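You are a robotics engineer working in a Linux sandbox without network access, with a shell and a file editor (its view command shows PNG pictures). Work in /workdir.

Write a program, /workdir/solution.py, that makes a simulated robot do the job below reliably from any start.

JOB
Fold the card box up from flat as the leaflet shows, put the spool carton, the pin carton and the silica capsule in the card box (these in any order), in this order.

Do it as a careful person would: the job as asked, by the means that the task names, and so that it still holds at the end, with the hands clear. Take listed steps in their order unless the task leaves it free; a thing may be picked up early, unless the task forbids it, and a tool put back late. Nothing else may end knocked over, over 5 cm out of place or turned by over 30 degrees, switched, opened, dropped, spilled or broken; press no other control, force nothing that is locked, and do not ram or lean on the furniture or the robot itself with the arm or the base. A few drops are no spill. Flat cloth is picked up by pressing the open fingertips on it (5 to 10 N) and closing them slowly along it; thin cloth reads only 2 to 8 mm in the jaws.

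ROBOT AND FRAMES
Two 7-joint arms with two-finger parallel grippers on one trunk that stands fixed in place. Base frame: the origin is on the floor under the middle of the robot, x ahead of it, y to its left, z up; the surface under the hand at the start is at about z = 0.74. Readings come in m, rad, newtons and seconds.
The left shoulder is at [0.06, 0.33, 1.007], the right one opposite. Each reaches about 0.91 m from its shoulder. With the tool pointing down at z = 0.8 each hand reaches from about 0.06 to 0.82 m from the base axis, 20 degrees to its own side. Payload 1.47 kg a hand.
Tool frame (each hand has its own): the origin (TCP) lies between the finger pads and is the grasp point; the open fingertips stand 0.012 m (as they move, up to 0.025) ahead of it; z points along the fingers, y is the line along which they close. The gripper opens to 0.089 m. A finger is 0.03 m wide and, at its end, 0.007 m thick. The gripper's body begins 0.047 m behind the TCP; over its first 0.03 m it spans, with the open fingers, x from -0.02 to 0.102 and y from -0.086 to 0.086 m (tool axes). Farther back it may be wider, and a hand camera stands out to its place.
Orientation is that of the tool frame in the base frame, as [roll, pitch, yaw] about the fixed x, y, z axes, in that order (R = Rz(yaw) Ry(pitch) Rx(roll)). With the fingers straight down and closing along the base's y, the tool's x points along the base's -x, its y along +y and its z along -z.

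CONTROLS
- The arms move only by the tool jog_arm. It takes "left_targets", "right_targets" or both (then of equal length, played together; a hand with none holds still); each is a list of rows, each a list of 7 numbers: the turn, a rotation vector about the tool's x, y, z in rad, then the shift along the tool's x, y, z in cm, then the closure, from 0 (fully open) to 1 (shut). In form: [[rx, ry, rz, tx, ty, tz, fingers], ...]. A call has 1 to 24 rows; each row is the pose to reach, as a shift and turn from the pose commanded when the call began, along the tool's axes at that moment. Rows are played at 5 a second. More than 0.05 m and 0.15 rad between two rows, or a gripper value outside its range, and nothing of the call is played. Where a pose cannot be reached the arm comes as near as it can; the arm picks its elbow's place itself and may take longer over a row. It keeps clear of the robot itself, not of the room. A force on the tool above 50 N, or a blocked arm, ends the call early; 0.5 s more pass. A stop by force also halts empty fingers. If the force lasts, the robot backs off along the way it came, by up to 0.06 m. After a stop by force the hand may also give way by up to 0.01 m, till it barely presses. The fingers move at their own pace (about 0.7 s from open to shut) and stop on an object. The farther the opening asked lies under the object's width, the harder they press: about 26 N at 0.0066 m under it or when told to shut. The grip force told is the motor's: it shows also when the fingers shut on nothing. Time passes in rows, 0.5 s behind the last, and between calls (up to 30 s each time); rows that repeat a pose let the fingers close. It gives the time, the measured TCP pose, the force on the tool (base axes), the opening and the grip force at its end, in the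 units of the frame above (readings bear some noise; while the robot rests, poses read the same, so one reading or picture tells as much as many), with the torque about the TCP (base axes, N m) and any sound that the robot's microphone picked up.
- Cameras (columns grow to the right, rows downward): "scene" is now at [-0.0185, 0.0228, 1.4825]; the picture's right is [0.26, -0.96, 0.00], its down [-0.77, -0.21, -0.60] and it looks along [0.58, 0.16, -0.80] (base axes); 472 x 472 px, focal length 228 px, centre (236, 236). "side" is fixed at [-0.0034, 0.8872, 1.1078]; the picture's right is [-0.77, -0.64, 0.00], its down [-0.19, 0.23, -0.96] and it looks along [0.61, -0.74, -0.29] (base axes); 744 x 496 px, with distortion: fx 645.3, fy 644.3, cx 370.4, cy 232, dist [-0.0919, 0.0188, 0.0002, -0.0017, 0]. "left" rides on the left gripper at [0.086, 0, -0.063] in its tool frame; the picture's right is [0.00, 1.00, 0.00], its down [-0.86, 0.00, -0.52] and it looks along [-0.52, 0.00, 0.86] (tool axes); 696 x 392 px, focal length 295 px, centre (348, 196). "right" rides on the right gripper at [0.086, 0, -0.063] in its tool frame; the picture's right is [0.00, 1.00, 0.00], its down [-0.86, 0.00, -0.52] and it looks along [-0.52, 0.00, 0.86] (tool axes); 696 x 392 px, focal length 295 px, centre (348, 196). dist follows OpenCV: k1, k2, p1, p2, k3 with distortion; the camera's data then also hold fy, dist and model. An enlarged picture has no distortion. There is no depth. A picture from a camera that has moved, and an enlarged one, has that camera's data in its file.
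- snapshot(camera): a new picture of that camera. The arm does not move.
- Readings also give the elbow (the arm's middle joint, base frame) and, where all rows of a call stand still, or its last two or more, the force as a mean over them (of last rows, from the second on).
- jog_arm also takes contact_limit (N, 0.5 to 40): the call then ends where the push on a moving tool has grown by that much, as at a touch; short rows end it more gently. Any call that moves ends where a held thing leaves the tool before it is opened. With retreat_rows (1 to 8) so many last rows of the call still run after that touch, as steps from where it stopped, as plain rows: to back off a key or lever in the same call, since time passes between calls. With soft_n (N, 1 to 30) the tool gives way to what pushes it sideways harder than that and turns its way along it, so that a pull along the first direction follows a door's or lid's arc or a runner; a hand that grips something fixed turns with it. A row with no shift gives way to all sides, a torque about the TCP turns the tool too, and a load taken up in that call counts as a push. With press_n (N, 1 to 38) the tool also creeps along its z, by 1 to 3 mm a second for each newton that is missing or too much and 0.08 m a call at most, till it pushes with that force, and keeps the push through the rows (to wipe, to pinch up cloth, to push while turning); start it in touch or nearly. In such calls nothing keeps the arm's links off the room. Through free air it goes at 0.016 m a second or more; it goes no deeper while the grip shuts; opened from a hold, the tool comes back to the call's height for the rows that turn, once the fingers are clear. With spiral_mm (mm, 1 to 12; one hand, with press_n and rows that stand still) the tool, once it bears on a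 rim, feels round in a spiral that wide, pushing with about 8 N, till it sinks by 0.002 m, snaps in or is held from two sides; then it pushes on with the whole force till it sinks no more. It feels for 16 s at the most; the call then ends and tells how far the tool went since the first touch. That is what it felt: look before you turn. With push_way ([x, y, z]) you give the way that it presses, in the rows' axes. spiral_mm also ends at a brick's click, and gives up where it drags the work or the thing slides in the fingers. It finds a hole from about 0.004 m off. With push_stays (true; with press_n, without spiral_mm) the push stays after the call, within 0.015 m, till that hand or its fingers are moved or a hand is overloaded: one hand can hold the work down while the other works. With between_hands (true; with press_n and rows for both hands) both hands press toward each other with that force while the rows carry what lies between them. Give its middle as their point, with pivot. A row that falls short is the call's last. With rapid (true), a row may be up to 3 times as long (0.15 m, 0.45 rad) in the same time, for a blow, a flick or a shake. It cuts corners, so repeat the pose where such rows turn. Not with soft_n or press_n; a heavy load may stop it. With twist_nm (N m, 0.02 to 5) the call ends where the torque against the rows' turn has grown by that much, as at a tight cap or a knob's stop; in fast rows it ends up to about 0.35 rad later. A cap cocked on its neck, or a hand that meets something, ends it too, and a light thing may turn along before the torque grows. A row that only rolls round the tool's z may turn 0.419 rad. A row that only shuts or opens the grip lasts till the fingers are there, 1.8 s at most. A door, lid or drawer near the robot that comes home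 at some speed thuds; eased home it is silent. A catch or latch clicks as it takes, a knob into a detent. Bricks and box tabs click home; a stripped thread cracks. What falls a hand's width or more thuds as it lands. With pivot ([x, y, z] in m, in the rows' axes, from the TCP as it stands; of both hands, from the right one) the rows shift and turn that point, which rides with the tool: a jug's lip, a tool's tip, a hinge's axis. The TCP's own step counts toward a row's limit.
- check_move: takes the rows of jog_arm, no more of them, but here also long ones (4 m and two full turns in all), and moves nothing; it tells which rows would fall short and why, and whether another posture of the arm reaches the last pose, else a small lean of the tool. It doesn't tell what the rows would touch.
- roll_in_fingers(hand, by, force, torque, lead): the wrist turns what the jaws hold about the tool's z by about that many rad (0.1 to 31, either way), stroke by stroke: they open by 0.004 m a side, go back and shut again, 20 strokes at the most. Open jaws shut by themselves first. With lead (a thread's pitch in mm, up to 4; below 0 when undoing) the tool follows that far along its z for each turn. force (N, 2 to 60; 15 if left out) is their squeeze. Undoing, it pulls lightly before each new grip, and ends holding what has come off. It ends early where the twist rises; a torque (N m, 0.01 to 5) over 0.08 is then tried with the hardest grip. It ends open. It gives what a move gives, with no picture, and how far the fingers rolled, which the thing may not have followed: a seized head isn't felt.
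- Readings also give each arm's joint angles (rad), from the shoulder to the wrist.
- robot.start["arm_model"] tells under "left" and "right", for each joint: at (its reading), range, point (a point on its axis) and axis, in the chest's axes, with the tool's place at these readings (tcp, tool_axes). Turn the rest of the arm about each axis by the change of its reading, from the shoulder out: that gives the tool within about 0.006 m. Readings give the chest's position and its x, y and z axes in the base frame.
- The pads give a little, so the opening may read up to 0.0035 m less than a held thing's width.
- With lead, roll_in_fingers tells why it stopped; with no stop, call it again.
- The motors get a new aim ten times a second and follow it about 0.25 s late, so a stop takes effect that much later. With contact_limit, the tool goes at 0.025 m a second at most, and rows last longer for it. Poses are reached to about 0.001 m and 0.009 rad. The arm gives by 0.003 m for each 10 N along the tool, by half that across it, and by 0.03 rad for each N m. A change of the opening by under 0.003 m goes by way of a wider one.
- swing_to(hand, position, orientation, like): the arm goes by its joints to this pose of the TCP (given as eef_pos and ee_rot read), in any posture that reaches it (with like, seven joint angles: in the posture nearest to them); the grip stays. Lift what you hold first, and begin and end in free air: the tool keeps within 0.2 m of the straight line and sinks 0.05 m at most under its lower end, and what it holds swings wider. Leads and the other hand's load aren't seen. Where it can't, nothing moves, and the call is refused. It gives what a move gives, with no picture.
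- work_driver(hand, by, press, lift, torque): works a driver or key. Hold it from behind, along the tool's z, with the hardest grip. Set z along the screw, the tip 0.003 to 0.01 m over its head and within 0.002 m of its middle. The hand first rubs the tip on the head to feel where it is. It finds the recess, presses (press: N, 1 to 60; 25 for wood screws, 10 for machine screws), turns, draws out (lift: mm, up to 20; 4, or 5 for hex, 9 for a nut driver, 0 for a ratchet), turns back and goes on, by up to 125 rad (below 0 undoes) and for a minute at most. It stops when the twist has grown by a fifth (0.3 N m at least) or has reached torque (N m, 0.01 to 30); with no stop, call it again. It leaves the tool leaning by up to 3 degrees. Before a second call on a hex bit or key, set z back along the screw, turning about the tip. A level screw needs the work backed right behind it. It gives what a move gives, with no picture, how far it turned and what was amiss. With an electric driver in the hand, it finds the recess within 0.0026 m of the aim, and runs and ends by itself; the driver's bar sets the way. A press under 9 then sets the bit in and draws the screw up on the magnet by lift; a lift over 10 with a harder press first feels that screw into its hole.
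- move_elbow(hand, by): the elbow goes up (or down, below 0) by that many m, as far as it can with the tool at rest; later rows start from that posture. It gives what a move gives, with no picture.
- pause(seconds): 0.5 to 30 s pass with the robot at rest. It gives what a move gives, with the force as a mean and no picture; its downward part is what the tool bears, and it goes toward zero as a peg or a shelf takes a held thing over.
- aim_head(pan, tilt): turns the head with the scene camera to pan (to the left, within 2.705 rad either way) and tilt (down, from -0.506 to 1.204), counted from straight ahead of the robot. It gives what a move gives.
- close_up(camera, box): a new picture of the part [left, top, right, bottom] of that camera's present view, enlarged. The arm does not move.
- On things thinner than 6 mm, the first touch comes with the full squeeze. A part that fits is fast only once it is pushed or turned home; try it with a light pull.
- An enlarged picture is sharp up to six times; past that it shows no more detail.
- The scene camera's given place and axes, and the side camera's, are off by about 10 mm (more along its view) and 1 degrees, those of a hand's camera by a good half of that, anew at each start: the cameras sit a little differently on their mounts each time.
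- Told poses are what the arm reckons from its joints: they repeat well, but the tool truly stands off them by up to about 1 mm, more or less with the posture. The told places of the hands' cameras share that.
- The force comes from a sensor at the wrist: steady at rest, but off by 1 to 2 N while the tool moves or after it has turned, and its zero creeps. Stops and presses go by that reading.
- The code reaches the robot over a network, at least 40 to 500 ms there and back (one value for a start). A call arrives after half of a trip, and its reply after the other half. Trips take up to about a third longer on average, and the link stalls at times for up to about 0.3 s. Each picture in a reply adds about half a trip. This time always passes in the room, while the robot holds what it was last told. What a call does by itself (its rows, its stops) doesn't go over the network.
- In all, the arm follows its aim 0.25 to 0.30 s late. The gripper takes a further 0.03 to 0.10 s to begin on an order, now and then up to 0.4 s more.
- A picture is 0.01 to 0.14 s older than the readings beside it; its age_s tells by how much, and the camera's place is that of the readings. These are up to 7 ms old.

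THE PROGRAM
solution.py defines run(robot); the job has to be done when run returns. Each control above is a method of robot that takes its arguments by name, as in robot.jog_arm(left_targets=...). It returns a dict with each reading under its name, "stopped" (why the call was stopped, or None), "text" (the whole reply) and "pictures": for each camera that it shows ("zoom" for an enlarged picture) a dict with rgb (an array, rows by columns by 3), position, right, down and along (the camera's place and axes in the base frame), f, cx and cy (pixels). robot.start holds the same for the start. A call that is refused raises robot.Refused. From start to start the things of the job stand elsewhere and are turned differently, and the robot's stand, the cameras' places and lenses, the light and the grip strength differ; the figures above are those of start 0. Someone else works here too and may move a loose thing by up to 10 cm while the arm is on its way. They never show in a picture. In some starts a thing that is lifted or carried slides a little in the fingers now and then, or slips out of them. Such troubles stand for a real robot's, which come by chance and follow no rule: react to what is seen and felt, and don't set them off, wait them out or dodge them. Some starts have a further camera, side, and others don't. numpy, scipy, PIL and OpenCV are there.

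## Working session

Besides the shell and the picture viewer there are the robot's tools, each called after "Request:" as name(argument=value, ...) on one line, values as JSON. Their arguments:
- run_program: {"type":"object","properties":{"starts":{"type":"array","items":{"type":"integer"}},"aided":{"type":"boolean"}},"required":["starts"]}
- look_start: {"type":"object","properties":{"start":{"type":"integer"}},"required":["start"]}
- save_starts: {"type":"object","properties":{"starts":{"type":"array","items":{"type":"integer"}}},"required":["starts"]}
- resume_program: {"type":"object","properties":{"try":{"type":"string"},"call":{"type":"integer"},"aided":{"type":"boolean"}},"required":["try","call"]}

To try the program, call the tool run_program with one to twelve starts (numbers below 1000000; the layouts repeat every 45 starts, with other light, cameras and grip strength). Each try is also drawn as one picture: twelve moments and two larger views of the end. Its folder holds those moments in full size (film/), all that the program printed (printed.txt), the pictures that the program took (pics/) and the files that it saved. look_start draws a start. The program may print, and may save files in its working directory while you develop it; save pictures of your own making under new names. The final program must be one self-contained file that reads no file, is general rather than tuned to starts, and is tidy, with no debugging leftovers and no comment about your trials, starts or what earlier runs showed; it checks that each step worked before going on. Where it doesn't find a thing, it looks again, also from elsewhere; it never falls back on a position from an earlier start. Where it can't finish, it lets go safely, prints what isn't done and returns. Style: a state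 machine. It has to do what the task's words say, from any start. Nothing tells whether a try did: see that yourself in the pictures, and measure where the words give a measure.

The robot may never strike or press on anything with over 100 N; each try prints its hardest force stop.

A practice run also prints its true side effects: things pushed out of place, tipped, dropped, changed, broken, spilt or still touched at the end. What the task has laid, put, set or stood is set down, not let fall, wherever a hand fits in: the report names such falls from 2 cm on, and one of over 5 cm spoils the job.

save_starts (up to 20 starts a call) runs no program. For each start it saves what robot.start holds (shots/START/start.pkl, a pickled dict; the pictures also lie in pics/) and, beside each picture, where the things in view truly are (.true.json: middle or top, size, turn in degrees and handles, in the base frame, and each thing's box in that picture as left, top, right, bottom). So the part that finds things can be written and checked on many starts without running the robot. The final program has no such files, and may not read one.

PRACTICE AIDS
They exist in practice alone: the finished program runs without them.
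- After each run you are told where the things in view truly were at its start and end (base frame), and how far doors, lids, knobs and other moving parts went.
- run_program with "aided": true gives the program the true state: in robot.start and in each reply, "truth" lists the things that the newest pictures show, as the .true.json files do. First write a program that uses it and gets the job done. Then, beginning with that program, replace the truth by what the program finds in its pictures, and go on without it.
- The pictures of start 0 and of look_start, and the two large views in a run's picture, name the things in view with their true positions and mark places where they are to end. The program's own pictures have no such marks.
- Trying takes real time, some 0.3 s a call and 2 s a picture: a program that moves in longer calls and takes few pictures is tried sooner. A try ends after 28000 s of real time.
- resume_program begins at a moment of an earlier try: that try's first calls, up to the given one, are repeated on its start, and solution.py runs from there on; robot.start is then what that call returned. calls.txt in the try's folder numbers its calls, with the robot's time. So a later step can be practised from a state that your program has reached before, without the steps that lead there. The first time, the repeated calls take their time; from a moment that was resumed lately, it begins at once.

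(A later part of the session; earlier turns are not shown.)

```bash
        return place + rays * ((TABLE_Z + height - place[2]) / np.minimum(rays[:, 2:], -0.01))

    def scale(self, point):
        """Pixels per metre at a point."""
        return self.focal / np.linalg.norm(point - self.place)

    def silhouette(self, solids):
        mask = np.zeros(self.light.shape, np.uint8)
        pixels = np.round((self.project(np.concatenate(solids)) - 0.5) * 16).astype(np.int32)
        for corners in np.split(pixels, np.cumsum([len(solid) for solid in solids])[:-1]):
            cv2.fillConvexPoly(mask, cv2.convexHull(corners), 1, shift=4)
        return mask


def search_box(box, views, creases):
    """Moves the box, and folds these creases, to where it covers most card and least else."""
    gains = [(np.where(view.card > 0.5, 1, np.where(view.table, -1, -0.1))
              / view.scale(box.centre) ** 2).astype(np.float32) for view in views]
    expected = box

    def merit(trial):
        solids = trial.folded("solid")
        cover = sum(gain[view.silhouette(solids) > 0].sum() for view, gain in zip(views, gains))
        return cover - 3e-6 * sum(abs(trial[name] - expected[name]) for name in creases)

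    for size in (4, 2, 1):
        steps = {"x": 0.004 * size, "y": 0.004 * size, "yaw": 1.5 * size}
        for _ in range(40):
            best = max([box] + [box.but({key: box[key] + sign * step})
                                for key, step in steps.items() for sign in (-1, 1)], key=merit)
            if best is box:
                break
            box = best
        for name in creases:
            box = max([box] + [box.but({name: angle}) for angle in range(-48, 110, 8)], key=merit)
    return box


def match_outline(box, view, reach):
    """Pairs points of the box's outline with the card's border in a view.

    Gives their indices among the edge points, their outward normals and the border's pixels.
    """
    pixels = view.project(np.concatenate(box.folded("edge")))
    normals = (pixels[:, 2] - pixels[:, 0])[:, ::-1] * [1, -1]
    normals /= np.linalg.norm(normals, axis=1, keepdims=True) + 1e-9
    out = np.einsum("nfi,ni->nf", pixels[:, :2] - pixels[:, 3:], normals)
    sign = np.sign(out.sum(axis=1, keepdims=True))
    normals, faces = normals * sign, np.argmax(out * sign, axis=1)
    rows = np.arange(len(faces))
    start = pixels[rows, faces]
    size = int(reach * view.scale(box.centre)) + 5
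    profile = sample(view.card, start[:, None] + normals[:, None] * np.arange(-size, size + 1)[:, None]) - 0.5
    last = np.clip(np.argmax(np.cumsum(profile, axis=1), axis=1), 2, 2 * size - 3)
    inside, outside = profile[rows, last], profile[rows, last + 1]
    border = start + normals * (last - size + inside / np.maximum(inside - outside, 1e-6))[:, None]
    good = ((inside > 0) & (outside <= 0) & (profile[rows, last - 2] - profile[rows, last + 3] > 0.5)
            & (sample(view.silhouette(box.folded("solid")), start + 2.5 * normals) < 0.1)
            & np.all((border > 5) & (border < np.array(view.card.shape[::-1]) - 5), axis=1))
    return (rows[good], faces[good]), normals[good], border[good]


def fit_box(box, views, spreads, cameras=()):
    """Fits the box's outline to the views; also corrects the places of the cameras named."""
    spreads = {"x": 0.02, "y": 0.02, "yaw": 5.0, **spreads}
    start = np.concatenate([[box[key] for key in spreads], *(np.zeros(6) for _ in cameras)])
    spread = np.concatenate([list(spreads.values()), *(camera.spread for camera in cameras)])

    def apply(steps):
        values = start + steps * spread
        for camera, error in zip(cameras, values[len(spreads):].reshape(-1, 6)):
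            camera.error = error
        return box.but(dict(zip(spreads, values)))

    def misses(steps):
        edges = np.concatenate(apply(steps).folded("edge"))
        gaps = np.concatenate([np.sum((view.project(edges[index]) - border) * normals, axis=1)
                               for view, (index, normals, border) in zip(views, matches)])
        return np.concatenate([np.sign(gaps) * soft * np.sqrt(np.log1p((gaps / soft) ** 2)), 2 * steps])

    steps = np.zeros(len(start))
    for reach in (0.03, 0.015) * bool(cameras) + (0.012, 0.006, 0.003):
        matches = [match_outline(apply(steps), view, reach) for view in views]
        soft = reach * 400
        steps = least_squares(misses, steps, max_nfev=10).x
    return apply(steps)


def misfit(box, view):
    """The area in which a view gainsays the box: table where card should be, or its card elsewhere."""
    scale = view.scale(box.centre)
    drawn = view.silhouette(box.folded("solid"))
    card = cv2.morphologyEx((view.card > 0.5).astype(np.uint8), cv2.MORPH_OPEN, disc(0.002 * scale))
    labels = cv2.connectedComponents(card)[1]
    own = np.isin(labels, labels[(drawn & card) > 0])
    margin = disc(0.005 * scale)
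    wrong = (own & (cv2.dilate(drawn, margin) == 0)) | (view.table & (cv2.erode(drawn, margin) > 0))
    return wrong.sum() / scale ** 2


def find_blank(view):
    """The flat blank in a view of the table, or None."""
    count, labels, stats, _ = cv2.connectedComponentsWithStats(
        cv2.morphologyEx((view.card > 0.5).astype(np.uint8), cv2.MORPH_OPEN, disc(1)))
    if count < 2:
        return None
    pixels = np.argwhere(labels == 1 + np.argmax(stats[1:, cv2.CC_STAT_AREA]))[:, ::-1] + 0.5
    points = view.ground(pixels)[:, :2]
    x, y = points.mean(axis=0)
    across = np.linalg.eigh(np.cov(points.T))[1][:, 0]
    box = search_box(Box({"x": x, "y": y, "yaw": wrap(bearing(across), 180)}), [view], [])
    covered = view.card[view.silhouette(box.folded("solid")) > 0]
    return box if covered.size and covered.mean() > 0.6 else None


def find_item(name, view, height=0.0):
    """The item in a view, found by its tint and its outline, or None."""
    tint = np.array(ITEMS[name]["tint"])
    along = view.tint @ tint / (tint @ tint)
    across = np.linalg.norm(view.tint - along[..., None] * tint, axis=2)
    mask = (along > (0.55 if name == CAPSULE else 0.3)) & (across < 0.12 + 0.2 * along)
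    mask = cv2.morphologyEx(mask.astype(np.uint8), cv2.MORPH_CLOSE, disc(3))
    directions = np.array([level(angle)[:2] for angle in range(0, 360, 10)]).T
    best, least = None, 0.004
    for contour in cv2.findContours(mask, cv2.RETR_EXTERNAL, cv2.CHAIN_APPROX_NONE)[0]:
        hull = cv2.convexHull(contour)
        middle = view.ground(contour[:, 0] + 0.5, height + 0.02).mean(axis=0)
        scale = view.scale(middle)
        if not 4e-4 < cv2.contourArea(hull) / scale ** 2 < 0.03:
            continue
        extent = ((hull[:, 0] + 0.5) @ directions).max(axis=0)

        def placed(values):
            return Item(name, [values[0], values[1], TABLE_Z + height], values[2])

        def misses(values):
            return ((view.project(placed(values).solid(True)) @ directions).max(axis=0) - extent) / scale

        for yaw in (0, 60, 120):
            fit = least_squares(misses, [*middle[:2], yaw], x_scale=[0.01, 0.01, 10],
                                loss="soft_l1", f_scale=0.001, max_nfev=30)
            miss = np.sqrt(np.mean(fit.fun ** 2))
            if miss < least:
                best, least = placed(fit.x), miss
    return best


def front_edge(views):
    """How far ahead the table begins, as seen from above it; None if no view shows that."""
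    xs = np.arange(0.15, 0.65, 0.001)
    lines = np.stack(np.broadcast_arrays(xs, np.arange(-0.3, 0.4, 0.01)[:, None], TABLE_Z), axis=-1)
    found = []
    for view in views:
        pixels = view.project(lines)
        for table, other in zip(sample(view.table, pixels), sample(~view.table & (view.card < 0.5), pixels)):
            first = np.argmin(np.cumsum(table - other))
            if (first > 15 and other[first - 15:first - 2].mean() > 0.9
                    and table[first + 3:first + 15].mean() > 0.9 and xs[first] < view.place[0]):
                found.append(xs[first])
    return np.median(found) if len(found) >= 10 else None


class Table:
    """The table's front and right edges, and the room between the things that stay on it."""

    CELL = 0.005
    GRID = np.stack(np.broadcast_arrays(np.arange(0.2, 1.1, CELL)[:, None], np.arange(-0.75, 0.75, CELL), TABLE_Z),
                    axis=-1)

    def __init__(self, front, view, solids):
        pixels = view.project(self.GRID)
        bare = sample(view.table, pixels) > 0.5
        x, y = self.GRID[..., 0], self.GRID[..., 1]
        self.front = front
        self.right = y[0, np.argmax(bare.sum(axis=0) * self.CELL > 0.2)]
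        loose = sample(cv2.dilate(view.silhouette(solids), disc(4)), pixels) > 0
        taken = (~bare & ~loose & (x > front + 0.02) & (y > self.right + 0.02)).astype(np.uint8)
        taken = cv2.morphologyEx(taken, cv2.MORPH_OPEN, disc(2))
        self.rooms = self.CELL * (cv2.distanceTransform(1 - taken, cv2.DIST_L2, 5)
                                  - cv2.distanceTransform(taken, cv2.DIST_L2, 5))

    def room(self, points):
        """Level distance from the nearest thing that stays; below 0 over such a thing."""
        cells = np.round((points - self.GRID[0, 0])[..., :2] / self.CELL).astype(int)
        cells = np.clip(cells, 0, np.array(self.rooms.shape) - 1)
        return self.rooms[cells[..., 0], cells[..., 1]]


# ---------------------------------------------------------------- the arms

class Arm:
    """The joints of one arm, to choose a posture with the elbow up and the wrist unflipped."""

    def __init__(self, model, chest):
        self.zero, self.limits = np.array(model["at"]), np.array(model["range"])
        self.points, self.axes = np.array(model["point"]), np.array([unit(axis) for axis in model["axis"]])
        self.tcp = np.array(model["tcp"])
        self.tool = Rotation.from_matrix(np.array(model["tool_axes"]).T).as_matrix()
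        self.chest = np.array(chest)
        self.shoulder = self.chest + self.points[1]

    def forward(self, angles):
        """The tool's pose and its Jacobian."""
        turns = Rotation.from_rotvec(self.axes * (angles - self.zero)[:, None]).as_matrix()
        turned, origin, points, axes = np.eye(3), self.chest, [], []
        for turn, point, axis in zip(turns, self.points, self.axes):
            points.append(origin + turned @ point)
            axes.append(turned @ axis)
            origin, turned = origin + turned @ (point - turn @ point), turned @ turn
        pose = Pose(origin + turned @ self.tcp, turned @ self.tool, 0)
        return pose, np.hstack([np.cross(axes, pose.place - points), 0.3 * np.array(axes)]).T

    def posture(self, goal):
        options = []
        for roll in (-2.0, 0.0, 2.0):
            angles = np.array([0.5, 0, 0, 2.0, 0, 1.0, roll])
            for step in range(50):
                pose, jacobian = self.forward(angles)
                miss = np.concatenate([goal.place - pose.place, 0.3 * pose.axes @ pose.turn_to(goal)])
                inverse = jacobian.T @ np.linalg.inv(jacobian @ jacobian.T + 1e-4 * np.eye(6))
                change = inverse @ miss - (np.eye(7) - inverse @ jacobian)[:, 2] * 0.3 * angles[2] * (step < 40)
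                angles = np.clip(angles + change * 0.3 / max(0.3, np.abs(change).max()), *self.limits.T)
            options.append((200 * np.linalg.norm(miss) + abs(angles[2]) + abs(angles[4]), angles.tolist()))
        return min(options)[1]


class Hands:
    """Moves the two tools through poses given in the base frame."""

    def __init__(self, robot):
        self.robot, self.reply = robot, robot.start
        self.arms = {hand: Arm(robot.start["arm_model"][hand], robot.start["chest position"]) for hand in SIDE}
        self.aim = {hand: self.measured(hand) for hand in SIDE}
        self.holding = dict.fromkeys(SIDE)
        self.clicks = 0

    def note(self, reply):
        self.reply = reply
        self.clicks += sum(line.count("click") for line in reply["text"].splitlines() if line.startswith("heard"))

    def measured(self, hand):
        axes = Rotation.from_euler("xyz", self.reply[hand + "_ee_rot"]).as_matrix()
        return Pose(self.reply[hand + "_eef_pos"], axes, self.reply[hand + "_grip_width"])

    def reach(self, hand, points):
        """Level offset of points from this hand's shoulder."""
        return (points - self.arms[hand].shoulder) * [1, 1, 0]

    def rows(self, paths, step):
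        """Cuts the paths into rows that are short enough, as {hand: pose} each."""
        rows, last = [], self.aim
        for index in range(max(map(len, paths.values()))):
            goal = {hand: path[min(index, len(path) - 1)] for hand, path in paths.items()}
            count = 1 + int(max(max(np.linalg.norm(pose.place - last[hand].place) / step,
                                    np.linalg.norm(last[hand].turn_to(pose)) / 0.14) for hand, pose in goal.items()))
            rows += [{hand: last[hand].toward(pose, (i + 1) / count) for hand, pose in goal.items()}
                     for i in range(count)]
            last = goal
        return rows

    def go(self, paths, step=0.03, **manner):
        """Plays {hand: poses}. Tells whether a touch ended it; any other stop is a setback."""
        rows = self.rows(paths, step)
        while rows:
            played, targets = rows[:24], {}
            for hand in paths:
                base = self.aim[hand]
                targets[hand + "_targets"] = [
                    np.concatenate([base.turn_to(row[hand]), (row[hand].place - base.place) @ base.axes * 100,
                                    [np.clip(1 - row[hand].width / OPEN, 0, 1)]]).tolist() for row in played]
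            self.note(self.robot.jog_arm(**targets, **manner))
            stopped, text = self.reply["stopped"], self.reply["text"]
            short = "out of reach" in text
            ended = re.search(r"stopped in row (\d+)", text)
            done = min(int(ended.group(1)), len(played)) if ended else len(played)
            for hand, pose in played[done - 1].items():
                unsure = stopped or short or "press_n" in manner
                self.aim[hand] = self.measured(hand).opened(pose.width) if unsure else pose
            self.check_holds()
            if stopped and "as much as was asked" in text:
                return True
            if short or (stopped and "left the tool" not in text):
                raise Setback(f"an arm was held up ({stopped or 'out of reach'})")
            rows = rows[max(done, 1):]
        return False

    def check_holds(self):
        for hand, width in self.holding.items():
            if width and self.measured(hand).width < width / 2:
                self.holding[hand] = None
                raise Setback(f"the {hand} hand lost what it held")

    def wait(self, seconds):
        self.note(self.robot.pause(seconds=seconds))

    def grip(self, hand, width, slack):
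        """Shuts the fingers and checks that they hold something of this width."""
        self.go({hand: [self.aim[hand].opened(0)] * 4})
        held = self.measured(hand).width
        if abs(held - width) > slack:
            raise Setback(f"the {hand} hand shut to {held * 1000:.0f} mm instead of {width * 1000:.0f} mm")
        self.holding[hand] = held

    def release(self, hand, width):
        self.holding[hand] = None
        self.go({hand: [self.aim[hand].opened(width)] * 3})

    def rise(self, hand):
        """Takes the tool straight up, clear of the work."""
        missing = TABLE_Z + CLEAR - self.aim[hand].place[2]
        if missing > 0.005:
            self.go({hand: [self.aim[hand].raised(missing)]})

    def rest_pose(self, hand):
        return Pose([0.33, SIDE[hand] * 0.52, TABLE_Z + 0.24], tool_axes(-UP, AHEAD), self.aim[hand].width)

    def swing(self, hand, pose):
        """Goes by the joints to a pose in free air, if need be by way of a place before the shoulder."""
        def direct(goal):
            self.note(self.robot.swing_to(hand=hand, position=goal.place.tolist(), like=self.arms[hand].posture(goal),
                                          orientation=Rotation.from_matrix(goal.axes).as_euler("xyz").tolist()))
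            stopped = self.reply["stopped"]
            self.aim[hand] = (self.measured(hand) if stopped else goal).opened(self.aim[hand].width)
            if stopped:
                raise Setback(f"the {hand} arm was held up ({stopped})")

        self.rise(hand)
        try:
            direct(pose)
        except self.robot.Refused:
            direct(Pose([0.45, SIDE[hand] * 0.33, TABLE_Z + 0.3], tool_axes(-UP, AHEAD), 0))
            direct(pose)

    def rest(self, *hands):
        """Takes hands aside, out of the way and out of the head camera's view of the table."""
        for hand in hands:
            if np.linalg.norm(self.aim[hand].place - self.rest_pose(hand).place) > 0.01:
                self.swing(hand, self.rest_pose(hand))


# ---------------------------------------------------------------- finger poses for the folds

def wall_finger(box, angle, radius=0.05, behind=0.002):
    """The right hand's fingertip behind the front wall when that is folded to this angle."""
    forward, sideways = np.interp(angle, [20, 90], [0.55, 0.15]), np.interp(angle, [0, 80], [0.25, 0.45])
    v = -WALL - radius * cos(angle) - behind * sin(angle) + np.interp(angle, [0, 50], [0, 0.004])
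    z = CARD / 2 + radius * sin(angle) - behind * cos(angle)
    return Pose.of_tips(box.point(-0.015, v, z), tool_axes(forward * box.v + sideways * box.u - UP, box.v), corner=1)


def ear_finger(box, end, wall, angle, height=0.016):
    """The fingers behind an ear when that is folded to this angle."""
    out, inward = end * box.u, -wall * box.v
    along, behind = out * cos(angle) + inward * sin(angle), out * sin(angle) - inward * cos(angle)
    hinge = box.point(end * EAR, wall * (WALL + 0.003), height)
    return Pose.of_tips(hinge + 0.04 * along + 0.016 * behind, tool_axes(-0.1 * out - 0.1 * box.v - UP, box.v))


def flap_finger(box, end, angle, radius=0.112):
    """The fingertips under an end flap that stands at this angle."""
    out = end * box.u
    along, below = out * cos(angle) + UP * sin(angle), out * sin(angle) - UP * cos(angle)
    return Pose.of_tips(box.point(end * OUTER, 0, CARD / 2) + radius * along + 0.005 * below,
                        tool_axes(-out - UP, box.v))


def roll_fingers(box, end, angle):
    """One finger backs the outer wall; the other bears on the inner wall, which points up at 90 and down at 270.

    Toward the end that finger keeps its height, so that the tabs ride over the floor to their slots.
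    """
    radius, top = np.interp(angle, [180, 240], [0.042, 0.052]), min(angle, 180)
    u = OUTER + (INNER - TOP) * cos(top) + radius * cos(angle) + CARD / 2 * sin(angle)
    z = max(RIM - CARD / 2 + (INNER - TOP) * sin(top) + radius * sin(angle) - CARD / 2 * cos(angle), 0.02)
    lean = np.interp(angle, [160, 180, 225, 250], [45, 40, 12, 0])
    width = min(0.075, (OUTER + 0.001 - u) / cos(lean) + np.interp(angle, [130, 175], [0.04, 0]))
    middle = box.point(end * (u + width / 2 * cos(lean)), 0, z - width / 2 * sin(lean))
    return Pose.of_tips(middle, tool_axes(-UP * cos(lean) - end * box.u * sin(lean), box.v), width)


# ---------------------------------------------------------------- the job

class Job:
    """The state machine. Each state does one piece of work, checks it and names the next state."""

    TRIES = {"survey": 4, "make_room": 16, "slide": 10, "fold_wall": 7, "turn_box": 7, "fold_ears": 7,
             "raise_end": 7, "roll_end": 7, "pack": 14, "check": 4}

    def __init__(self, robot):
        self.robot, self.hands = robot, Hands(robot)
        self.cameras = {"scene": Camera(0.02, 0.015), "left": Camera(0.012, 0.008), "right": Camera(0.012, 0.008)}
        self.tries = Counter()
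        self.box = self.spot = self.table = None
        self.items = {}
        self.holder = None
        self.walls_up = 0
        self.ears_in, self.raised, self.locked, self.packed = set(), set(), set(), set()

    def run(self):
        state, trouble = "survey", None
        while state != "done":
            self.tries[state] += 1
            if self.tries[state] > self.TRIES[state]:
                break
            try:
                state = getattr(self, state)()
            except (Setback, self.robot.Refused) as setback:
                trouble = setback
                print(f"{state}: {setback}")
                self.withdraw()
        self.withdraw()
        if state == "done":
            print("The box is folded and holds the spool carton, the pin carton and the silica capsule.")
        else:
            undone = ["folding the box"] * (len(self.locked) < 2)
            undone += [f"putting the {name} in" for name in ITEMS if name not in self.packed]
            print(f"Gave up at '{state}' (last trouble: {trouble}). Not done: {', '.join(undone) or 'the last check'}.")

    def withdraw(self):
        """Sets down what is carried, lets go and takes both hands aside; the steadying hand goes last."""
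        hands = self.hands
        for hand in ("left", "right") if self.holder == "right" else ("right", "left"):
            try:
                if hands.holding[hand] and hand != self.holder:
                    self.lower(hand, hands.aim[hand].raised(TABLE_Z + 0.025 - hands.aim[hand].place[2]))
            except (Setback, self.robot.Refused) as setback:
                print(f"setting down: {setback}")
            try:
                width = hands.measured(hand).width
                if hands.holding[hand] or hand == self.holder or width > hands.aim[hand].width + 0.002:
                    hands.release(hand, min(OPEN, width + 0.016))
                hands.rest(hand)
            except (Setback, self.robot.Refused) as setback:
                print(f"withdrawing: {setback}")
        self.holder = None

    # ------------------------------------------------------------ looking

    def view(self, camera):
        return View(self.cameras[camera], self.robot.snapshot(camera=camera)["pictures"][camera])

    def close_view(self, point, radius):
        """An enlarged picture from the head camera round a point."""
        middle, half = self.overview.project(point), radius * self.overview.scale(point)
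        corner = np.clip(middle - half, 0, np.array(self.overview.card.shape[::-1]) - 2 * half)
        reply = self.robot.close_up(camera="scene", box=[int(edge) for edge in (*corner, *(corner + 2 * half))])
        return View(self.cameras["scene"], reply["pictures"]["zoom"])

    def view_from_above(self, hand, point, heading=0.0, height=0.2):
        """Takes a hand's camera over a point, as far as the arm reaches with ease, and gives its view."""
        place = point * [1, 1, 0] + UP * (TABLE_Z + height)
        offset = self.hands.reach(hand, place)
        place += unit(offset) * np.clip(np.linalg.norm(offset), 0.3, 0.66) - offset
        self.hands.swing(hand, Pose(place, tool_axes(-UP, level(heading)), 0))
        return self.view(hand)

    def observe(self, *views, unsure=()):
        """Finds the box anew in these views and one from the head; unsure creases may stand at any angle."""
        views = [*views, self.close_view(self.box.point(0, 0, 0.03), 0.33)]
        for creases in (unsure, [name for name in CREASES if name[0] != "top"]):
            box = search_box(self.box, views, creases)
            box = fit_box(box, views, {name: 8 if name in creases else 4 if abs(box[name]) > 10 else 0.5
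                                       for name in CREASES})
            if max(misfit(box, view) for view in views) < 6e-4:
                self.box = box.facing_robot()
                return self.box
        raise Setback("the box does not look as it should")

    def find(self, name):
        """Finds an item from the head, and failing that from above with either hand."""
        known = self.items.get(name)
        if known:
            places = [(known.foot, 0.2)]
        else:
            places = []
        side = np.sign(ITEMS[name]["place"]) or -1
        places += [(np.array([0.58, y * side, TABLE_Z]), 0.38) for y in (0.3, -0.3)]
        for place, radius in places:
            if item := find_item(name, self.close_view(place, radius)):
                self.items[name] = item
                return item
        self.let_go()
        for place in [self.box.centre] + [np.array([x, y * side, TABLE_Z]) for y in (0.3, -0.3) for x in (0.45, 0.65)]:
            hand = "left" if place[1] > 0 else "right"
            self.hands.rest(OTHER[hand])
            if item := find_item(name, self.view_from_above(hand, place, height=0.28)):
                self.items[name] = item
                return item
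        raise Setback(f"the {name} is not to be seen")

    def survey(self):
        """Finds the blank, corrects the cameras' places by its known outline, and maps the table."""
        self.hands.rest("right", "left")
        self.robot.aim_head(pan=(0.0, 0.3, -0.3, 0.0)[self.tries["survey"] - 1], tilt=0.92)
        for camera in self.cameras.values():
            camera.error = np.zeros(6)
        self.overview = self.view("scene")
        box = find_blank(self.overview)
        if box is None:
            raise Setback("the flat box is not to be seen")
        views = [self.close_view(box.centre, 0.33)]
        for hand, side in SIDE.items():
            views += [self.view_from_above(hand, box.centre + 0.05 * level(heading), heading, 0.25)
                      for heading in (-90 * side, 0, 90 * side)]
            self.hands.rest(hand)
        self.box = fit_box(box, views, {}, list(self.cameras.values())).facing_robot()
        front = front_edge(views[1:])
        if front is None or max(misfit(self.box, view) for view in views) > 6e-4:
            raise Setback("the views of the flat box and the table do not agree")
        solids = self.box.folded("solid") + [self.find(name).solid() for name in ITEMS]
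        self.hands.rest(*SIDE)
        self.table = Table(front, self.view("scene"), solids)
        self.spot = self.choose_spot()
        return "make_room"

    # ------------------------------------------------------------ room to work

    def work_distance(self, spot, points):
        """How far points lie from all that the blank and the fingers sweep over when it is folded at a spot."""
        local = spot.local(points)
        distances = [beyond(local, 0.39, 0.025), beyond(local, 0.18, 0.135), beyond(local, 0.245, 0.07)]
        if self.walls_up < 2:
            distances.append(np.linalg.norm(local[..., :2], axis=-1) - 0.255)
        if self.walls_up == 0:
            for part in np.linspace(0.1, 1.1, 11):
                local = self.box.toward(spot, part).local(points)
                distances += [beyond(local, 0.245, 0.07), beyond(local, EAR_TIP, WALL_EDGE)]
        return np.min(distances, axis=0)

    def in_the_way(self, spot):
        return [name for name, item in self.items.items() if self.work_distance(spot, item.solid()).min() < 0.015]

    def choose_spot(self):
        """The place to fold at: a long wall overhangs the table, both arms reach and little has to be moved."""
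        def cost(spot):
            swept = Table.GRID[self.work_distance(spot, Table.GRID) <= 0]
            cramped = max(0, 0.03 - self.table.room(swept).min()) + max(0, self.table.right + 0.4 - spot["y"])
            return 30 * cramped + len(self.in_the_way(spot)) + 4 * abs(spot["y"] - 0.04)

        x = self.table.front + WALL + 0.026
        return min((Box({"x": x, "y": y, "yaw": 0.0})
                    for y in span(np.interp(x, [0.35, 0.5], [0, -0.04]), np.interp(x, [0.35, 0.5], [0.04, 0.12]), 0.01)),
                   key=cost)

    def at_spot(self):
        return all(abs(self.box[key] - self.spot[key]) < slack for key, slack in (("x", 0.005), ("y", 0.012), ("yaw", 2)))

    def parking_place(self, hand, item):
        """The nearest place for an item that is out of the way, well on the table and in reach."""
        grid, radius = Table.GRID, item.length / 2
        reach = np.linalg.norm(self.hands.reach(hand, grid), axis=-1)
        margins = [self.work_distance(self.spot, grid) - radius - 0.025, self.table.room(grid) - radius - 0.04,
                   grid[..., 0] - self.table.front - radius - 0.03, grid[..., 1] - self.table.right - radius - 0.02,
                   reach - 0.32, 0.73 - reach]
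        margins += [other.distance(grid) - radius - 0.035 for other in self.items.values() if other.name != item.name]
        margin = np.min(margins, axis=0)
        merit = 20 * np.minimum(margin, 0.02) - np.linalg.norm(grid - item.foot, axis=-1) - (margin < 0)
        best = np.unravel_index(np.argmax(merit), merit.shape)
        if margin[best] < -0.01:
            raise Setback(f"there is no room to put the {item.name} aside")
        return grid[best]

    def make_room(self):
        """Puts aside an item that lies in the way of the folding, or goes on with that if none does."""
        self.let_go()
        self.hands.rest(*SIDE)
        self.observe()
        for name in ITEMS:
            self.find(name)
        names = self.in_the_way(self.spot)
        if not names:
            return ("slide", "turn_box", "fold_ears")[self.walls_up]
        item = self.items[names[-1]]
        hand = self.hand_for(item)
        place = self.parking_place(hand, item)
        item, grasp = self.pick(hand, item)
        heading = bearing(grasp.axes[:, 0])
        goal = min((grasp.turned(item.foot, UP, turn - heading).shifted(place - item.foot) for turn in range(0, 360, 15)),
                   key=lambda pose: self.awkwardness(hand, pose, item.name))
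        self.carry(hand, goal, 0.042 if self.walls_up == 0 else RIM + 0.015)
        self.set_down(hand, goal)
        self.items[item.name] = Item(item.name, place, bearing(goal.axes[:, 0]))
        return "make_room"

    # ------------------------------------------------------------ handling the items

    def hand_for(self, item):
        return "left" if item.foot[1] > 0.06 else "right"

    def grasp_pose(self, hand, item, heading):
        """Open fingers round an item, leaning outward if it lies at the end of the arm's reach."""
        offset = self.hands.reach(hand, item.foot)
        lean = np.clip((np.linalg.norm(offset) - 0.70) / 0.0036, 0, 40)
        axes = tool_axes(unit(offset) * sin(lean) - UP * cos(lean), level(heading))
        middle = item.foot + UP * (item.height - 0.008)
        return Pose.of_tips(middle + axes[:, 2] * 0.011, axes, item.width).opened(item.width + 0.028)

    def awkwardness(self, hand, pose, name):
        """A cost for holding an item so: little room for camera and fingers, a wrist near its limit, a low camera."""
        camera = pose.place + pose.axes @ [0.1, 0, -0.063]
        sides = np.array([pose.place + pose.axes @ [x, y, 0.01] for x in (-0.015, 0.015) for y in (-0.045, 0.045)])
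        tight = max(0, 0.02 - self.table.room(camera) - 0.3 * (camera[2] - TABLE_Z))
        tight += max(0, 0.03 - self.table.room(sides).min())
        tight += sum(max(0, 0.015 - other.distance(sides).min()) for other in self.items.values() if other.name != name)
        twist = abs(wrap(bearing(pose.axes[:, 0]) - bearing(self.hands.reach(hand, pose.place))))
        askew = abs(pose.axes[2, 1]) + max(0, -pose.axes[2, 0])
        return 100 * tight + twist / 180 + 10 * (twist > 165) + 10 * askew

    def pick(self, hand, item):
        """Comes down on an item, looking again on the way, and grips it. Gives the item as seen and the grip's pose."""
        hands, name = self.hands, item.name
        hands.rest(OTHER[hand])
        headings = range(0, 360, 15) if name == CAPSULE else (item.yaw, item.yaw + 180)
        heading = min(headings, key=lambda turn: self.awkwardness(hand, self.grasp_pose(hand, item, turn), name))
        grasp = self.grasp_pose(hand, item, heading)
        hands.swing(hand, grasp.shifted(-0.14 * grasp.axes[:, 2]))
        for height, slack in ((0.12, 0.025), (0.035, 0.008)):
            hands.go({hand: [grasp.shifted(-height * grasp.axes[:, 2])] * 2})
            seen = find_item(name, self.view(hand), item.foot[2] - TABLE_Z)
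            if seen is None:
                raise Setback(f"the {name} is no longer under the hand")
            turn = 0 if name == CAPSULE else wrap(seen.yaw - heading, 180)
            moved = np.linalg.norm(seen.foot - item.foot) > slack or abs(turn) > 20
            item = self.items[name] = seen
            if moved:
                raise Setback(f"the {name} lies elsewhere now")
            heading += turn
            grasp = self.grasp_pose(hand, item, heading)
        if hands.go({hand: [grasp.shifted(-0.03 * grasp.axes[:, 2]), grasp]}, step=0.006, contact_limit=6):
            raise Setback(f"a finger met something beside the {name}")
        hands.go({hand: [grasp.opened(item.width + gap) for gap in (0.018, 0.01, 0.004, 0)]})
        hands.grip(hand, item.width, 0.005)
        return item, grasp.opened(0)

    def carry(self, hand, goal, height):
        """Carries what is held to this height over a goal, turning the wrist the way that it can turn."""
        hands = self.hands
        start, end = hands.aim[hand], goal.raised(height)
        start = start.raised(end.place[2] - start.place[2])
        (from_arm, from_tool), (to_arm, to_tool) = (
            (bearing(hands.reach(hand, pose.place)), bearing(pose.axes[:, 0])) for pose in (start, end))
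        turn = to_arm + wrap(to_tool - to_arm) - from_arm - wrap(from_tool - from_arm)
        path = [start.turned(start.place, UP, turn * part).shifted((end.place - start.place) * part)
                for part in np.linspace(0, 1, 4)]
        hands.go({hand: path + [end]}, step=0.025)

    def lower(self, hand, goal):
        return self.hands.go({hand: [goal]}, step=0.003, contact_limit=3)

    def set_down(self, hand, goal):
        """Lowers what is held till it stands, and only then lets go."""
        hands = self.hands
        if not self.lower(hand, goal.raised(-0.006)) or hands.aim[hand].place[2] > goal.place[2] + 0.02:
            raise Setback("what the hand holds did not come to stand where it should")
        hands.release(hand, hands.measured(hand).width + 0.014)
        hands.rise(hand)

    # ------------------------------------------------------------ folding

    def slide(self):
        """Draws the flat blank toward the spot with a fingertip of each hand."""
        hands, box = self.hands, self.observe()
        if self.at_spot():
            return "fold_wall"

        def stroke(hand, box):
            length = max(np.linalg.norm(box.point(u, 0, 0) - self.spot.point(u, 0, 0)) for u in (-0.14, 0.14))
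            points = np.array([box.toward(self.spot, part).point(SIDE[hand] * 0.14, 0, CARD)
                               for part in np.linspace(0, min(1.15, 0.2 / length), 5)])
            offsets = hands.reach(hand, points)
            lean = 22 if np.linalg.norm(offsets, axis=1).max() > 0.58 else -12
            out = unit(offsets.mean(axis=0))
            axes = tool_axes(out * sin(lean) - UP * cos(lean), AHEAD)
            return [Pose.of_tips(point, axes, corner=-np.sign(lean)) for point in points]

        for hand in SIDE:
            over = stroke(hand, box)[0]
            if np.linalg.norm(over.place - hands.aim[hand].place) > 0.15:
                hands.swing(hand, over.raised(CLEAR - 0.02))
        hands.go({hand: [stroke(hand, box)[0].raised(0.025)] * 3 for hand in SIDE})
        if np.linalg.norm(self.observe().centre - box.centre) > 0.015:
            return "make_room"
        strokes = {hand: stroke(hand, box) for hand in SIDE}
        hands.go({hand: path[:1] for hand, path in strokes.items()}, step=0.008)
        hands.go({hand: path[:1] * 3 + path for hand, path in strokes.items()}, step=0.007, press_n=4)
        hands.go({hand: [hands.aim[hand].raised(0.03)] for hand in SIDE})
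        hands.aim = {hand: hands.measured(hand).opened(0) for hand in SIDE}
        return "slide"

    def fold_wall(self):
        """The left hand pins the floor; the right one folds the front wall so far over that it springs back upright."""
        hands, wall = self.hands, ("wall", FRONT)
        hands.rest("right")
        box = self.observe(self.view_from_above("left", self.box.centre + 0.02 * AHEAD), unsure=[wall])
        if box[wall] < 30 and not self.at_spot():
            return "make_room"
        axes = tool_axes(-UP - 0.4 * box.u, box.u)
        pin = Pose.of_tips(box.point(0.025, 0.012, CARD), axes, corner=1)
        hands.swing("left", pin.raised(CLEAR - 0.02))
        if box[wall] < 30:
            way_in, first = [wall_finger(box, 0, 0.082, 0.025), wall_finger(box, 0, 0.05, 0.025)], -10
        else:
            way_in, first = [wall_finger(box, 20, 0.085)], 20
        hands.swing("right", way_in[0].raised(CLEAR))
        hands.go({"left": [pin.raised(0.1)] * 3 + [pin.raised(0.012), pin, pin], "right": [way_in[0].raised(0.07)]})
        hands.go({"left": [pin] * 4}, press_n=26, push_way=(-UP @ axes).tolist(), push_stays=True)
        over = 161 if box[wall] < 60 else 168
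        hands.go({"right": way_in + [wall_finger(box, angle) for angle in span(first, over, 10)]})
        hands.wait(7)
        hands.go({"right": [wall_finger(box, angle) for angle in span(over, 65, 15)]})
        hands.rest("right")
        ears = [("ear", end, FRONT) for end in SIDE.values()]
        self.box = box.but({wall: 90, **dict.fromkeys(ears, -32)})
        box = self.observe(self.view_from_above("left", box.centre + 0.02 * AHEAD), unsure=[wall, *ears])
        if box[wall] < 86:
            return "fold_wall"
        self.walls_up += 1
        return "make_room"

    def grip_wall(self, hand, wall, u):
        """Takes an upright long wall between the fingers, u from its middle."""
        hands = self.hands

        def pose(box):
            heading = -wall * SIDE[hand] * box.u
            return Pose(box.point(u, wall * WALL, 0.05), tool_axes(-UP, heading), 0.045)

        hands.swing(hand, pose(self.box).raised(CLEAR - 0.05))
        hands.go({hand: [pose(self.box).raised(0.09)] * 2})
        grip = pose(self.observe(self.view(hand)))
        if np.linalg.norm(grip.raised(0.09).place - hands.aim[hand].place) > 0.02:
            raise Setback("the box lies elsewhere now")
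        hands.go({hand: [grip.raised(0.05), grip] + [grip.opened(width) for width in (0.03, 0.018, 0.01, 0.005)]},
                 step=0.02)
        self.holder = hand
        hands.grip(hand, CARD, 0.0015)

    def let_go(self):
        if self.holder:
            hand, self.holder = self.holder, None
            self.hands.release(hand, 0.035)
            self.hands.rest(hand)

    def turn_box(self):
        """Takes the blank by its upright wall and turns it round, so that the other long wall overhangs."""
        hands, box = self.hands, self.observe()
        wall = max((FRONT, BACK), key=lambda wall: box["wall", wall])
        if wall == BACK and self.at_spot():
            return "fold_wall"
        self.grip_wall("left", wall, 0)
        box, start = self.box, hands.aim["left"]
        turn = -box["yaw"] - 180 * (wall == FRONT)
        path = [start.turned(box.centre, UP, turn * part).shifted((self.spot.centre - box.centre) * part)
                for part in np.linspace(0, 1, 2 + int(abs(turn) / 7.5))]
        try:
            hands.go({"left": [pose.raised(0.007) for pose in path] + path[-1:] * 2})
        finally:
            now = hands.aim["left"]
            turned = now.axes @ start.axes.T
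            x, y, _ = now.place + turned @ (box.centre - start.place)
            self.box = box.but({"x": x, "y": y, "yaw": bearing(turned @ box.v)}).facing_robot()
        self.let_go()
        return "turn_box"

    def steady_for(self, hand):
        """Has the other hand hold the box by its front wall, and gives the box as this hand then sees it."""
        if self.holder != OTHER[hand]:
            self.let_go()
            self.hands.rest(hand)
            self.observe()
            self.grip_wall(OTHER[hand], FRONT, -0.06 * SIDE[hand])
        return self.look_at_end(hand)

    def look_at_end(self, hand, unsure=()):
        view = self.view_from_above(hand, self.box.point(SIDE[hand] * 0.125, 0.01, 0), height=CLEAR)
        return self.observe(view, unsure=unsure)

    def fold_ears(self):
        """Sweeps the two ears of one end well into the box, so that they spring back square."""
        hand = next((hand for hand in ("right", "left") if hand not in self.ears_in), None)
        if hand is None:
            return "raise_end"
        hands, end, box = self.hands, SIDE[hand], self.steady_for(hand)
        ears = {wall: ("ear", end, wall) for wall in (FRONT, BACK)}
        for wall, ear in ears.items():
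            if box[ear] < 78:
                sweep = [ear_finger(box, end, wall, angle) for angle in span(min(box[ear], 0) - 28, 146, 12)]
                back = [ear_finger(box, end, wall, angle) for angle in span(146, 60, 15)]
                hands.go({hand: [sweep[0].raised(0.075)] * 3 + sweep})
                hands.wait(4)
                hands.go({hand: back + [back[-1].raised(0.075)]})
                self.box = self.box.but({ear: 88})
        box = self.look_at_end(hand, list(ears.values()))
        if all(box[ear] >= 78 for ear in ears.values()):
            self.ears_in.add(hand)
        return "fold_ears"

    def raise_end(self):
        """Tips the box a little, so that a finger gets under an end flap, and folds the outer wall up."""
        hand = next((hand for hand in ("left", "right") if hand not in self.raised), None)
        if hand is None:
            return "roll_end"
        hands, end, box = self.hands, SIDE[hand], self.steady_for(hand)
        if box["outer", end] < 30:
            held, outside = hands.aim[self.holder], flap_finger(box, end, 4, 0.15)
            tipped = [held.turned(box.point(-end * 0.2, 0, 0), end * box.v, angle) for angle in (0, 5, 2.5)]
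            hands.swing(hand, outside.raised(CLEAR - 0.02))
            hands.go({hand: [outside.raised(0.02), outside, flap_finger(box, end, 5, 0.115)], self.holder: tipped[:2]})
            hands.go({hand: [flap_finger(box, end, angle) for angle in span(12, 100, 8)],
                      self.holder: tipped[1:] + [held]})
            hands.wait(3)
            hands.go({hand: [flap_finger(box, end, angle) for angle in span(100, 40, 12)]
                      + [flap_finger(box, end, 35, 0.16)]})
            self.box = box.but({("outer", end): 48})
            box = self.look_at_end(hand, [("outer", end)])
        if box["outer", end] >= 30:
            self.raised.add(hand)
        return "raise_end"

    def roll_end(self):
        """Rolls an inner wall over the ears, squeezes it home and presses its tabs into their slots."""
        hand = next((hand for hand in ("right", "left") if hand not in self.locked), None)
        if hand is None:
            return "pack"
        hands, end, box = self.hands, SIDE[hand], self.steady_for(hand)
        creases = [(name, end) for name in ("outer", "top", "inner")]
        if box["outer", end] < 80:
            outside = flap_finger(box, end, 22, 0.16)
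            hands.swing(hand, outside.raised(0.09))
            hands.go({hand: [outside] + [flap_finger(box, end, angle) for angle in span(22, 100, 8)]})
            self.box = box.but(dict(zip(creases, (52, 55, 40))))
            hands.go({hand: [roll_fingers(box, end, angle) for angle in span(110, 270, 6)]}, step=0.015)
            hands.grip(hand, 3 * CARD, 0.003)
            hands.release(hand, 0.03)
            self.box = box.but(dict(zip(creases, (90, 82, 98))))
            box = self.look_at_end(hand, [("outer", end)])
        if box["outer", end] < 80:
            return "roll_end"
        top = Pose.of_tips(box.point(end * 0.0995, 0, RIM + 0.002), tool_axes(-UP, box.v))
        hands.go({hand: [top.raised(0.04)] * 2 + [top.raised(0.008), top]})
        hands.go({hand: [top] * 10}, press_n=24)
        self.box = box.but(dict.fromkeys(creases, 90))
        if self.look_at_end(hand, [("outer", end)])["outer", end] >= 80:
            self.locked.add(hand)
        return "roll_end"

    # ------------------------------------------------------------ packing

    def inside(self, item):
        u, v, _ = np.abs(self.box.local(item.solid())).max(axis=0)
        return u < EAR and v < WALL + 0.003

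    def pack(self):
        """Sets the next item down on the floor of the box."""
        name = next((name for name in ITEMS if name not in self.packed), None)
        if name is None:
            return "check"
        self.let_go()
        self.hands.rest(*SIDE)
        box, item = self.observe(), self.find(name)
        if self.inside(item):
            self.packed.add(name)
            return "pack"
        hand = self.hand_for(item)
        item, grasp = self.pick(hand, item)

        def goal(box):
            heading = box["yaw"] - SIDE[hand] * 90 * (name == CAPSULE)
            place = box.point(ITEMS[name]["place"], 0, CARD)
            return grasp.turned(item.foot, UP, heading - bearing(grasp.axes[:, 0])).shifted(place - item.foot)

        self.carry(hand, goal(box), RIM + 0.015)
        box = self.observe(self.view(hand))
        self.hands.go({hand: [goal(box).raised(RIM + 0.01)]})
        self.set_down(hand, goal(box))
        item = find_item(name, self.view(hand), CARD)
        if item and self.inside(item):
            self.items[name] = item
            self.packed.add(name)
        return "pack"

    def check(self):
        """Looks into the box: both ends must still be shut, and all three items inside."""
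        self.hands.rest("left")
        view = self.view_from_above("right", self.box.point(0, -0.02, 0), height=CLEAR)
        box = self.observe(view)
        self.locked = {hand for hand, end in SIDE.items() if box["outer", end] >= 80}
        self.packed = {name for name in ITEMS if (item := find_item(name, view, CARD)) and self.inside(item)}
        if len(self.locked) < 2:
            return "roll_end"
        return "done" if len(self.packed) == len(ITEMS) else "pack"


def run(robot):
    Job(robot).run()
P
cat > dev/wrap.py <<'P'

# ======================= dev wrapper =======================
import pickle as _pk, time as _tm, traceback as _tb
np.set_printoptions(precision=4,suppress=True,linewidth=200)
_L=open('log.txt','w')
def log(*a): _print(*a,file=_L); _L.flush()
_print=print
def print(*a): log('PRINT',*a); _print(*a)
_T={}; _SEEN=set(); _N=[0]; _PICS=[]; _NOW=[0]
class _Rob:
    def __init__(s,r):
        s._r=r; s.Refused=r.Refused; s.start=dict(r.start); s._note(r.start)
    def _note(s,r):
        tr=r.get('truth') or []
        if tr: _SEEN.clear()
        for t in tr: _T[t['name']]=t; _SEEN.add(t['name'])
        _NOW[0]=r.get('time',_NOW[0])
    def __getattr__(s,n):
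        f=getattr(s._r,n)
        def g(**k):
            try: r=f(**k)
            except s.Refused as e:
                log('   REFUSED',n,str(e)[:300],k if n=='swing_to' else ''); raise
            _N[0]+=1; s._note(r)
            ex=[l for l in r['text'].split('\n') if l and not l.startswith(('left_','right_','chest','head','time'))]
            if ex and n not in('snapshot','close_up'): log(f'   ![{_N[0]}]',n,[e.replace('the force on the tool changed by as much as was asked; the commanded pose now lies on the row\'s line, as far along as the tool got','touch')[:230] for e in ex])
            if n in('jog_arm','swing_to','pause'):
                _C.write(f"{_N[0]} {_NOW[0]:.1f} {n} {[x for x in k if 'targets' not in x] if n=='jog_arm' else ''} "+' | '.join(f"{h[0]} {np.round(r[h+'_eef_pos'],4)} F{np.round(r[h+'_wrist_force'],1)} w{r[h+'_grip_width']:.4f} q{np.round(r[h+'_joint angles'],1)}" for h in SIDE if n=='pause' or h+'_targets' in k or k.get('hand')==h)+'\n'); _C.flush()
            return r
        return g
_C=open('moves.txt','w')
def truebox(yaw0=0):
    if 'card box' not in _T: return None
    b=_T['card box']; yaw=np.radians(b['yaw']); e=np.array([np.cos(yaw),np.sin(yaw)]); n=np.array([-e[1],e[0]]); c=np.array(b['centre'][:2])
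    A=[[1,0,0],[0,1,0],[0,0,0.057]]; y=[0,0,0]
    for k,(a,d) in {'left outer wall':(-.1083,0),'right outer wall':(.1083,0),'front wall':(0,-.0666),'back wall':(0,.0666)}.items():
        if 'card box '+k in _SEEN:
            r=a*e+d*n; y+=list(_T['card box '+k]['pivot'][:2]-c-r); A+=[[1,0,-r[1]],[0,1,r[0]]]
    x=np.linalg.lstsq(np.array(A),np.array(y),rcond=None)[0]
    Y=np.degrees(yaw+x[2])+90; f=1
    if abs(wrap(Y-yaw0))>90: Y+=180; f=-1
    V={'x':c[0]+x[0],'y':c[1]+x[1],'yaw':wrap(Y)}; g=lambda n:_T.get('card box '+n,{}).get('now',0)
    for w,k in(('front',-f),('back',f)):
        V['wall',k]=g(w+' wall')
        for d,s in(('left',f),('right',-f)):
            V['ear',s,k]=g(f'{d} {w} ear'); V['outer',s]=g(d+' outer wall'); V['top',s]=g(d+' wall top'); V['inner',s]=g(d+' inner wall')
    return Box(V)
def _nm(n): return n[0][0].upper()+(('r','','l')[n[1]+1] if n[0]!='wall' else '')+(('f','','b')[n[-1]+1] if n[0] in('wall','ear') else '')
def show(box,tag=''):
    t=truebox(box['yaw'])
    s=f"  [{_N[0]}] {tag} ({box['x']:.3f},{box['y']:.3f},{box['yaw']:.1f})"
    if t: s+=f" err({(box['x']-t['x'])*1e3:.1f},{(box['y']-t['y'])*1e3:.1f},{box['yaw']-t['yaw']:.1f})"
    log(s,' '.join(f"{_nm(n)}={box[n]:.0f}"+(f"/{t[n]:.0f}" if t else '') for n in CREASES if abs(box[n])>3 or t and abs(t[n])>3))
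_vi=View.__init__
def _v(s,camera,picture):
    _vi(s,camera,picture); s.n=_N[0]; t=truebox()
    d={k:picture[k] for k in('position','right','down','along','f','cx','cy')}
    d['png']=cv2.imencode('.png',np.asarray(picture['rgb']))[1]
    d.update(n=_N[0],cam=[k for k,c in _J[0].cameras.items() if c is camera][0],error=camera.error.copy(),colour=camera.table_colour.copy(),true=t and t.values,T={k:v for k,v in _T.items() if not k.startswith('card box ')},state=_S[0],box=_J[0].box and _J[0].box.values,hands={h:(m.place,m.axes,m.width) for h in SIDE for m in [_J[0].hands.measured(h)]})
    _pk.dump(d,_P); _P.flush()
View.__init__=_v; _P=open('views.pkl','wb'); _J=[None]; _S=['']; _MF=[]
_mf=misfit
def misfit(b,v):
    m=_mf(b,v); _MF.append(round(m*1e4,1)); return m
_ob=Job.observe
def _o(s,*v,**k):
    _MF.clear(); t=_tm.process_time()
    try: return _ob(s,*v,**k)
    finally: show(s.box,f'obs {[float(m) for m in _MF]} {_tm.process_time()-t:.1f}s')
Job.observe=_o
_fi=find_item
def find_item(name,view,*a,**k):
    it=_fi(name,view,*a,**k); t=_T.get(name)
    log(f'  [{view.n}] item',name,None if it is None else f'{it.foot[:2]} {wrap(it.yaw,180):.0f}',f"err {np.round((it.foot[:2]-t['centre'][:2])*1e3,1)} {wrap(it.yaw-t['yaw']-90,180)*(name!=CAPSULE):.0f} z{t['centre'][2]} tilt {t['tilt']}" if t and it else t and (t['centre'],t['tilt']) or '')
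    return it
def _state(n):
    f=getattr(Job,n)
    def g(s):
        _S[0]=n; log(f'[{_N[0]}] t={_NOW[0]:.0f} STATE {n} clicks {s.hands.clicks}')
        _pk.dump((_N[0],n,_dump(s)),_K); _K.flush()
        r=f(s)
        if n=='survey': show(s.box,f'survey {[float(m) for m in _MF]}'); log('  table',s.table.front,s.table.right,'spot',s.spot['y'],*[f'{k} {c.error}' for k,c in s.cameras.items()])
        return r
    setattr(Job,n,g)
_K=open('states.pkl','wb')
_CL={c.__name__:c for c in(Box,Item,Table,Camera,Pose,View)}
def _enc(o):
    if type(o).__name__ in _CL: return ('OBJ',type(o).__name__,_enc({k:(np.zeros(v.shape,bool) if k=='card' else v) for k,v in o.__dict__.items() if not(isinstance(o,View) and k in('light','tint','table'))}))
    if type(o) is dict: return {k:_enc(v) for k,v in o.items()}
    return o
def _dec(o):
    if type(o) is tuple and len(o)==3 and isinstance(o[0],str) and o[0]=='OBJ':
        x=object.__new__(_CL[o[1]]); x.__dict__.update(_dec(o[2])); return x
    if type(o) is dict: return {k:_dec(v) for k,v in o.items()}
    return o
def _dump(s): return _enc({'job':{k:v for k,v in s.__dict__.items() if k not in('robot','hands')},'hands':{k:v for k,v in s.hands.__dict__.items() if k not in('robot','reply','arms')},'model':{k:s.robot.start[k] for k in('arm_model','chest position')}})
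for _n in Job.TRIES: _state(_n)
def run(robot):
    r=_Rob(robot); t0=_tm.time()
    if RESUME:
        import zlib,base64
        _N[0],st,d=_pk.loads(zlib.decompress(base64.b64decode(RESUME))); d=_dec(d)
        r.start=dict(r.pause(seconds=0.5)); r.start.update(d['model'])
    j=_J[0]=Job(r)
    if RESUME: j.__dict__.update(d['job']); j.hands.__dict__.update(d['hands']); j.tries[st]-=1; j.survey=lambda:st; j.tries['survey']=0
    try: EXPERIMENT(j) if 'EXPERIMENT' in globals() else j.run()
    except Exception: log(_tb.format_exc()); _print('CRASH')
    log('END',_N[0],_NOW[0],'real',round(_tm.time()-t0))
    if j.box: show(j.box,'end')
P
cat > b.sh <<'E'
#!/bin/bash
# b.sh [RUN CALL [extra.py]] : dev build (optionally resuming the state entered at CALL);  b.sh final : plain copy
cd /workdir
if [ "$1" = final ]; then cp dev/main.py solution.py; exit; fi
python3 - "$1" "$2" > /tmp/res.py <<'P'
import sys,pickle,zlib,base64,glob
r=None
if sys.argv[1] and sys.argv[1]!='-':
    f=open(glob.glob(f'runs/{sys.argv[1]}*')[0]+'/states.pkl','rb')
    while True:
        x=pickle.load(f)
        if x[0]==int(sys.argv[2]): r=base64.b64encode(zlib.compress(pickle.dumps(x))).decode(); break
print('RESUME =',repr(r))
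P
cat dev/main.py /tmp/res.py dev/wrap.py $3 > solution.py; python3 -m py_compile solution.py
E
chmod +x b.sh; ./b.sh; df -h /workdir | tail -1
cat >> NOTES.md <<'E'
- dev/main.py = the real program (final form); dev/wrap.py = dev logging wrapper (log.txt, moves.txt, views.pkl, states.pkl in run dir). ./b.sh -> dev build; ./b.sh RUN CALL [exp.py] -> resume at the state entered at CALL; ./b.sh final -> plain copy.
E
```

```text
/dev/vda        252G  1.8G   80G   3% /
```

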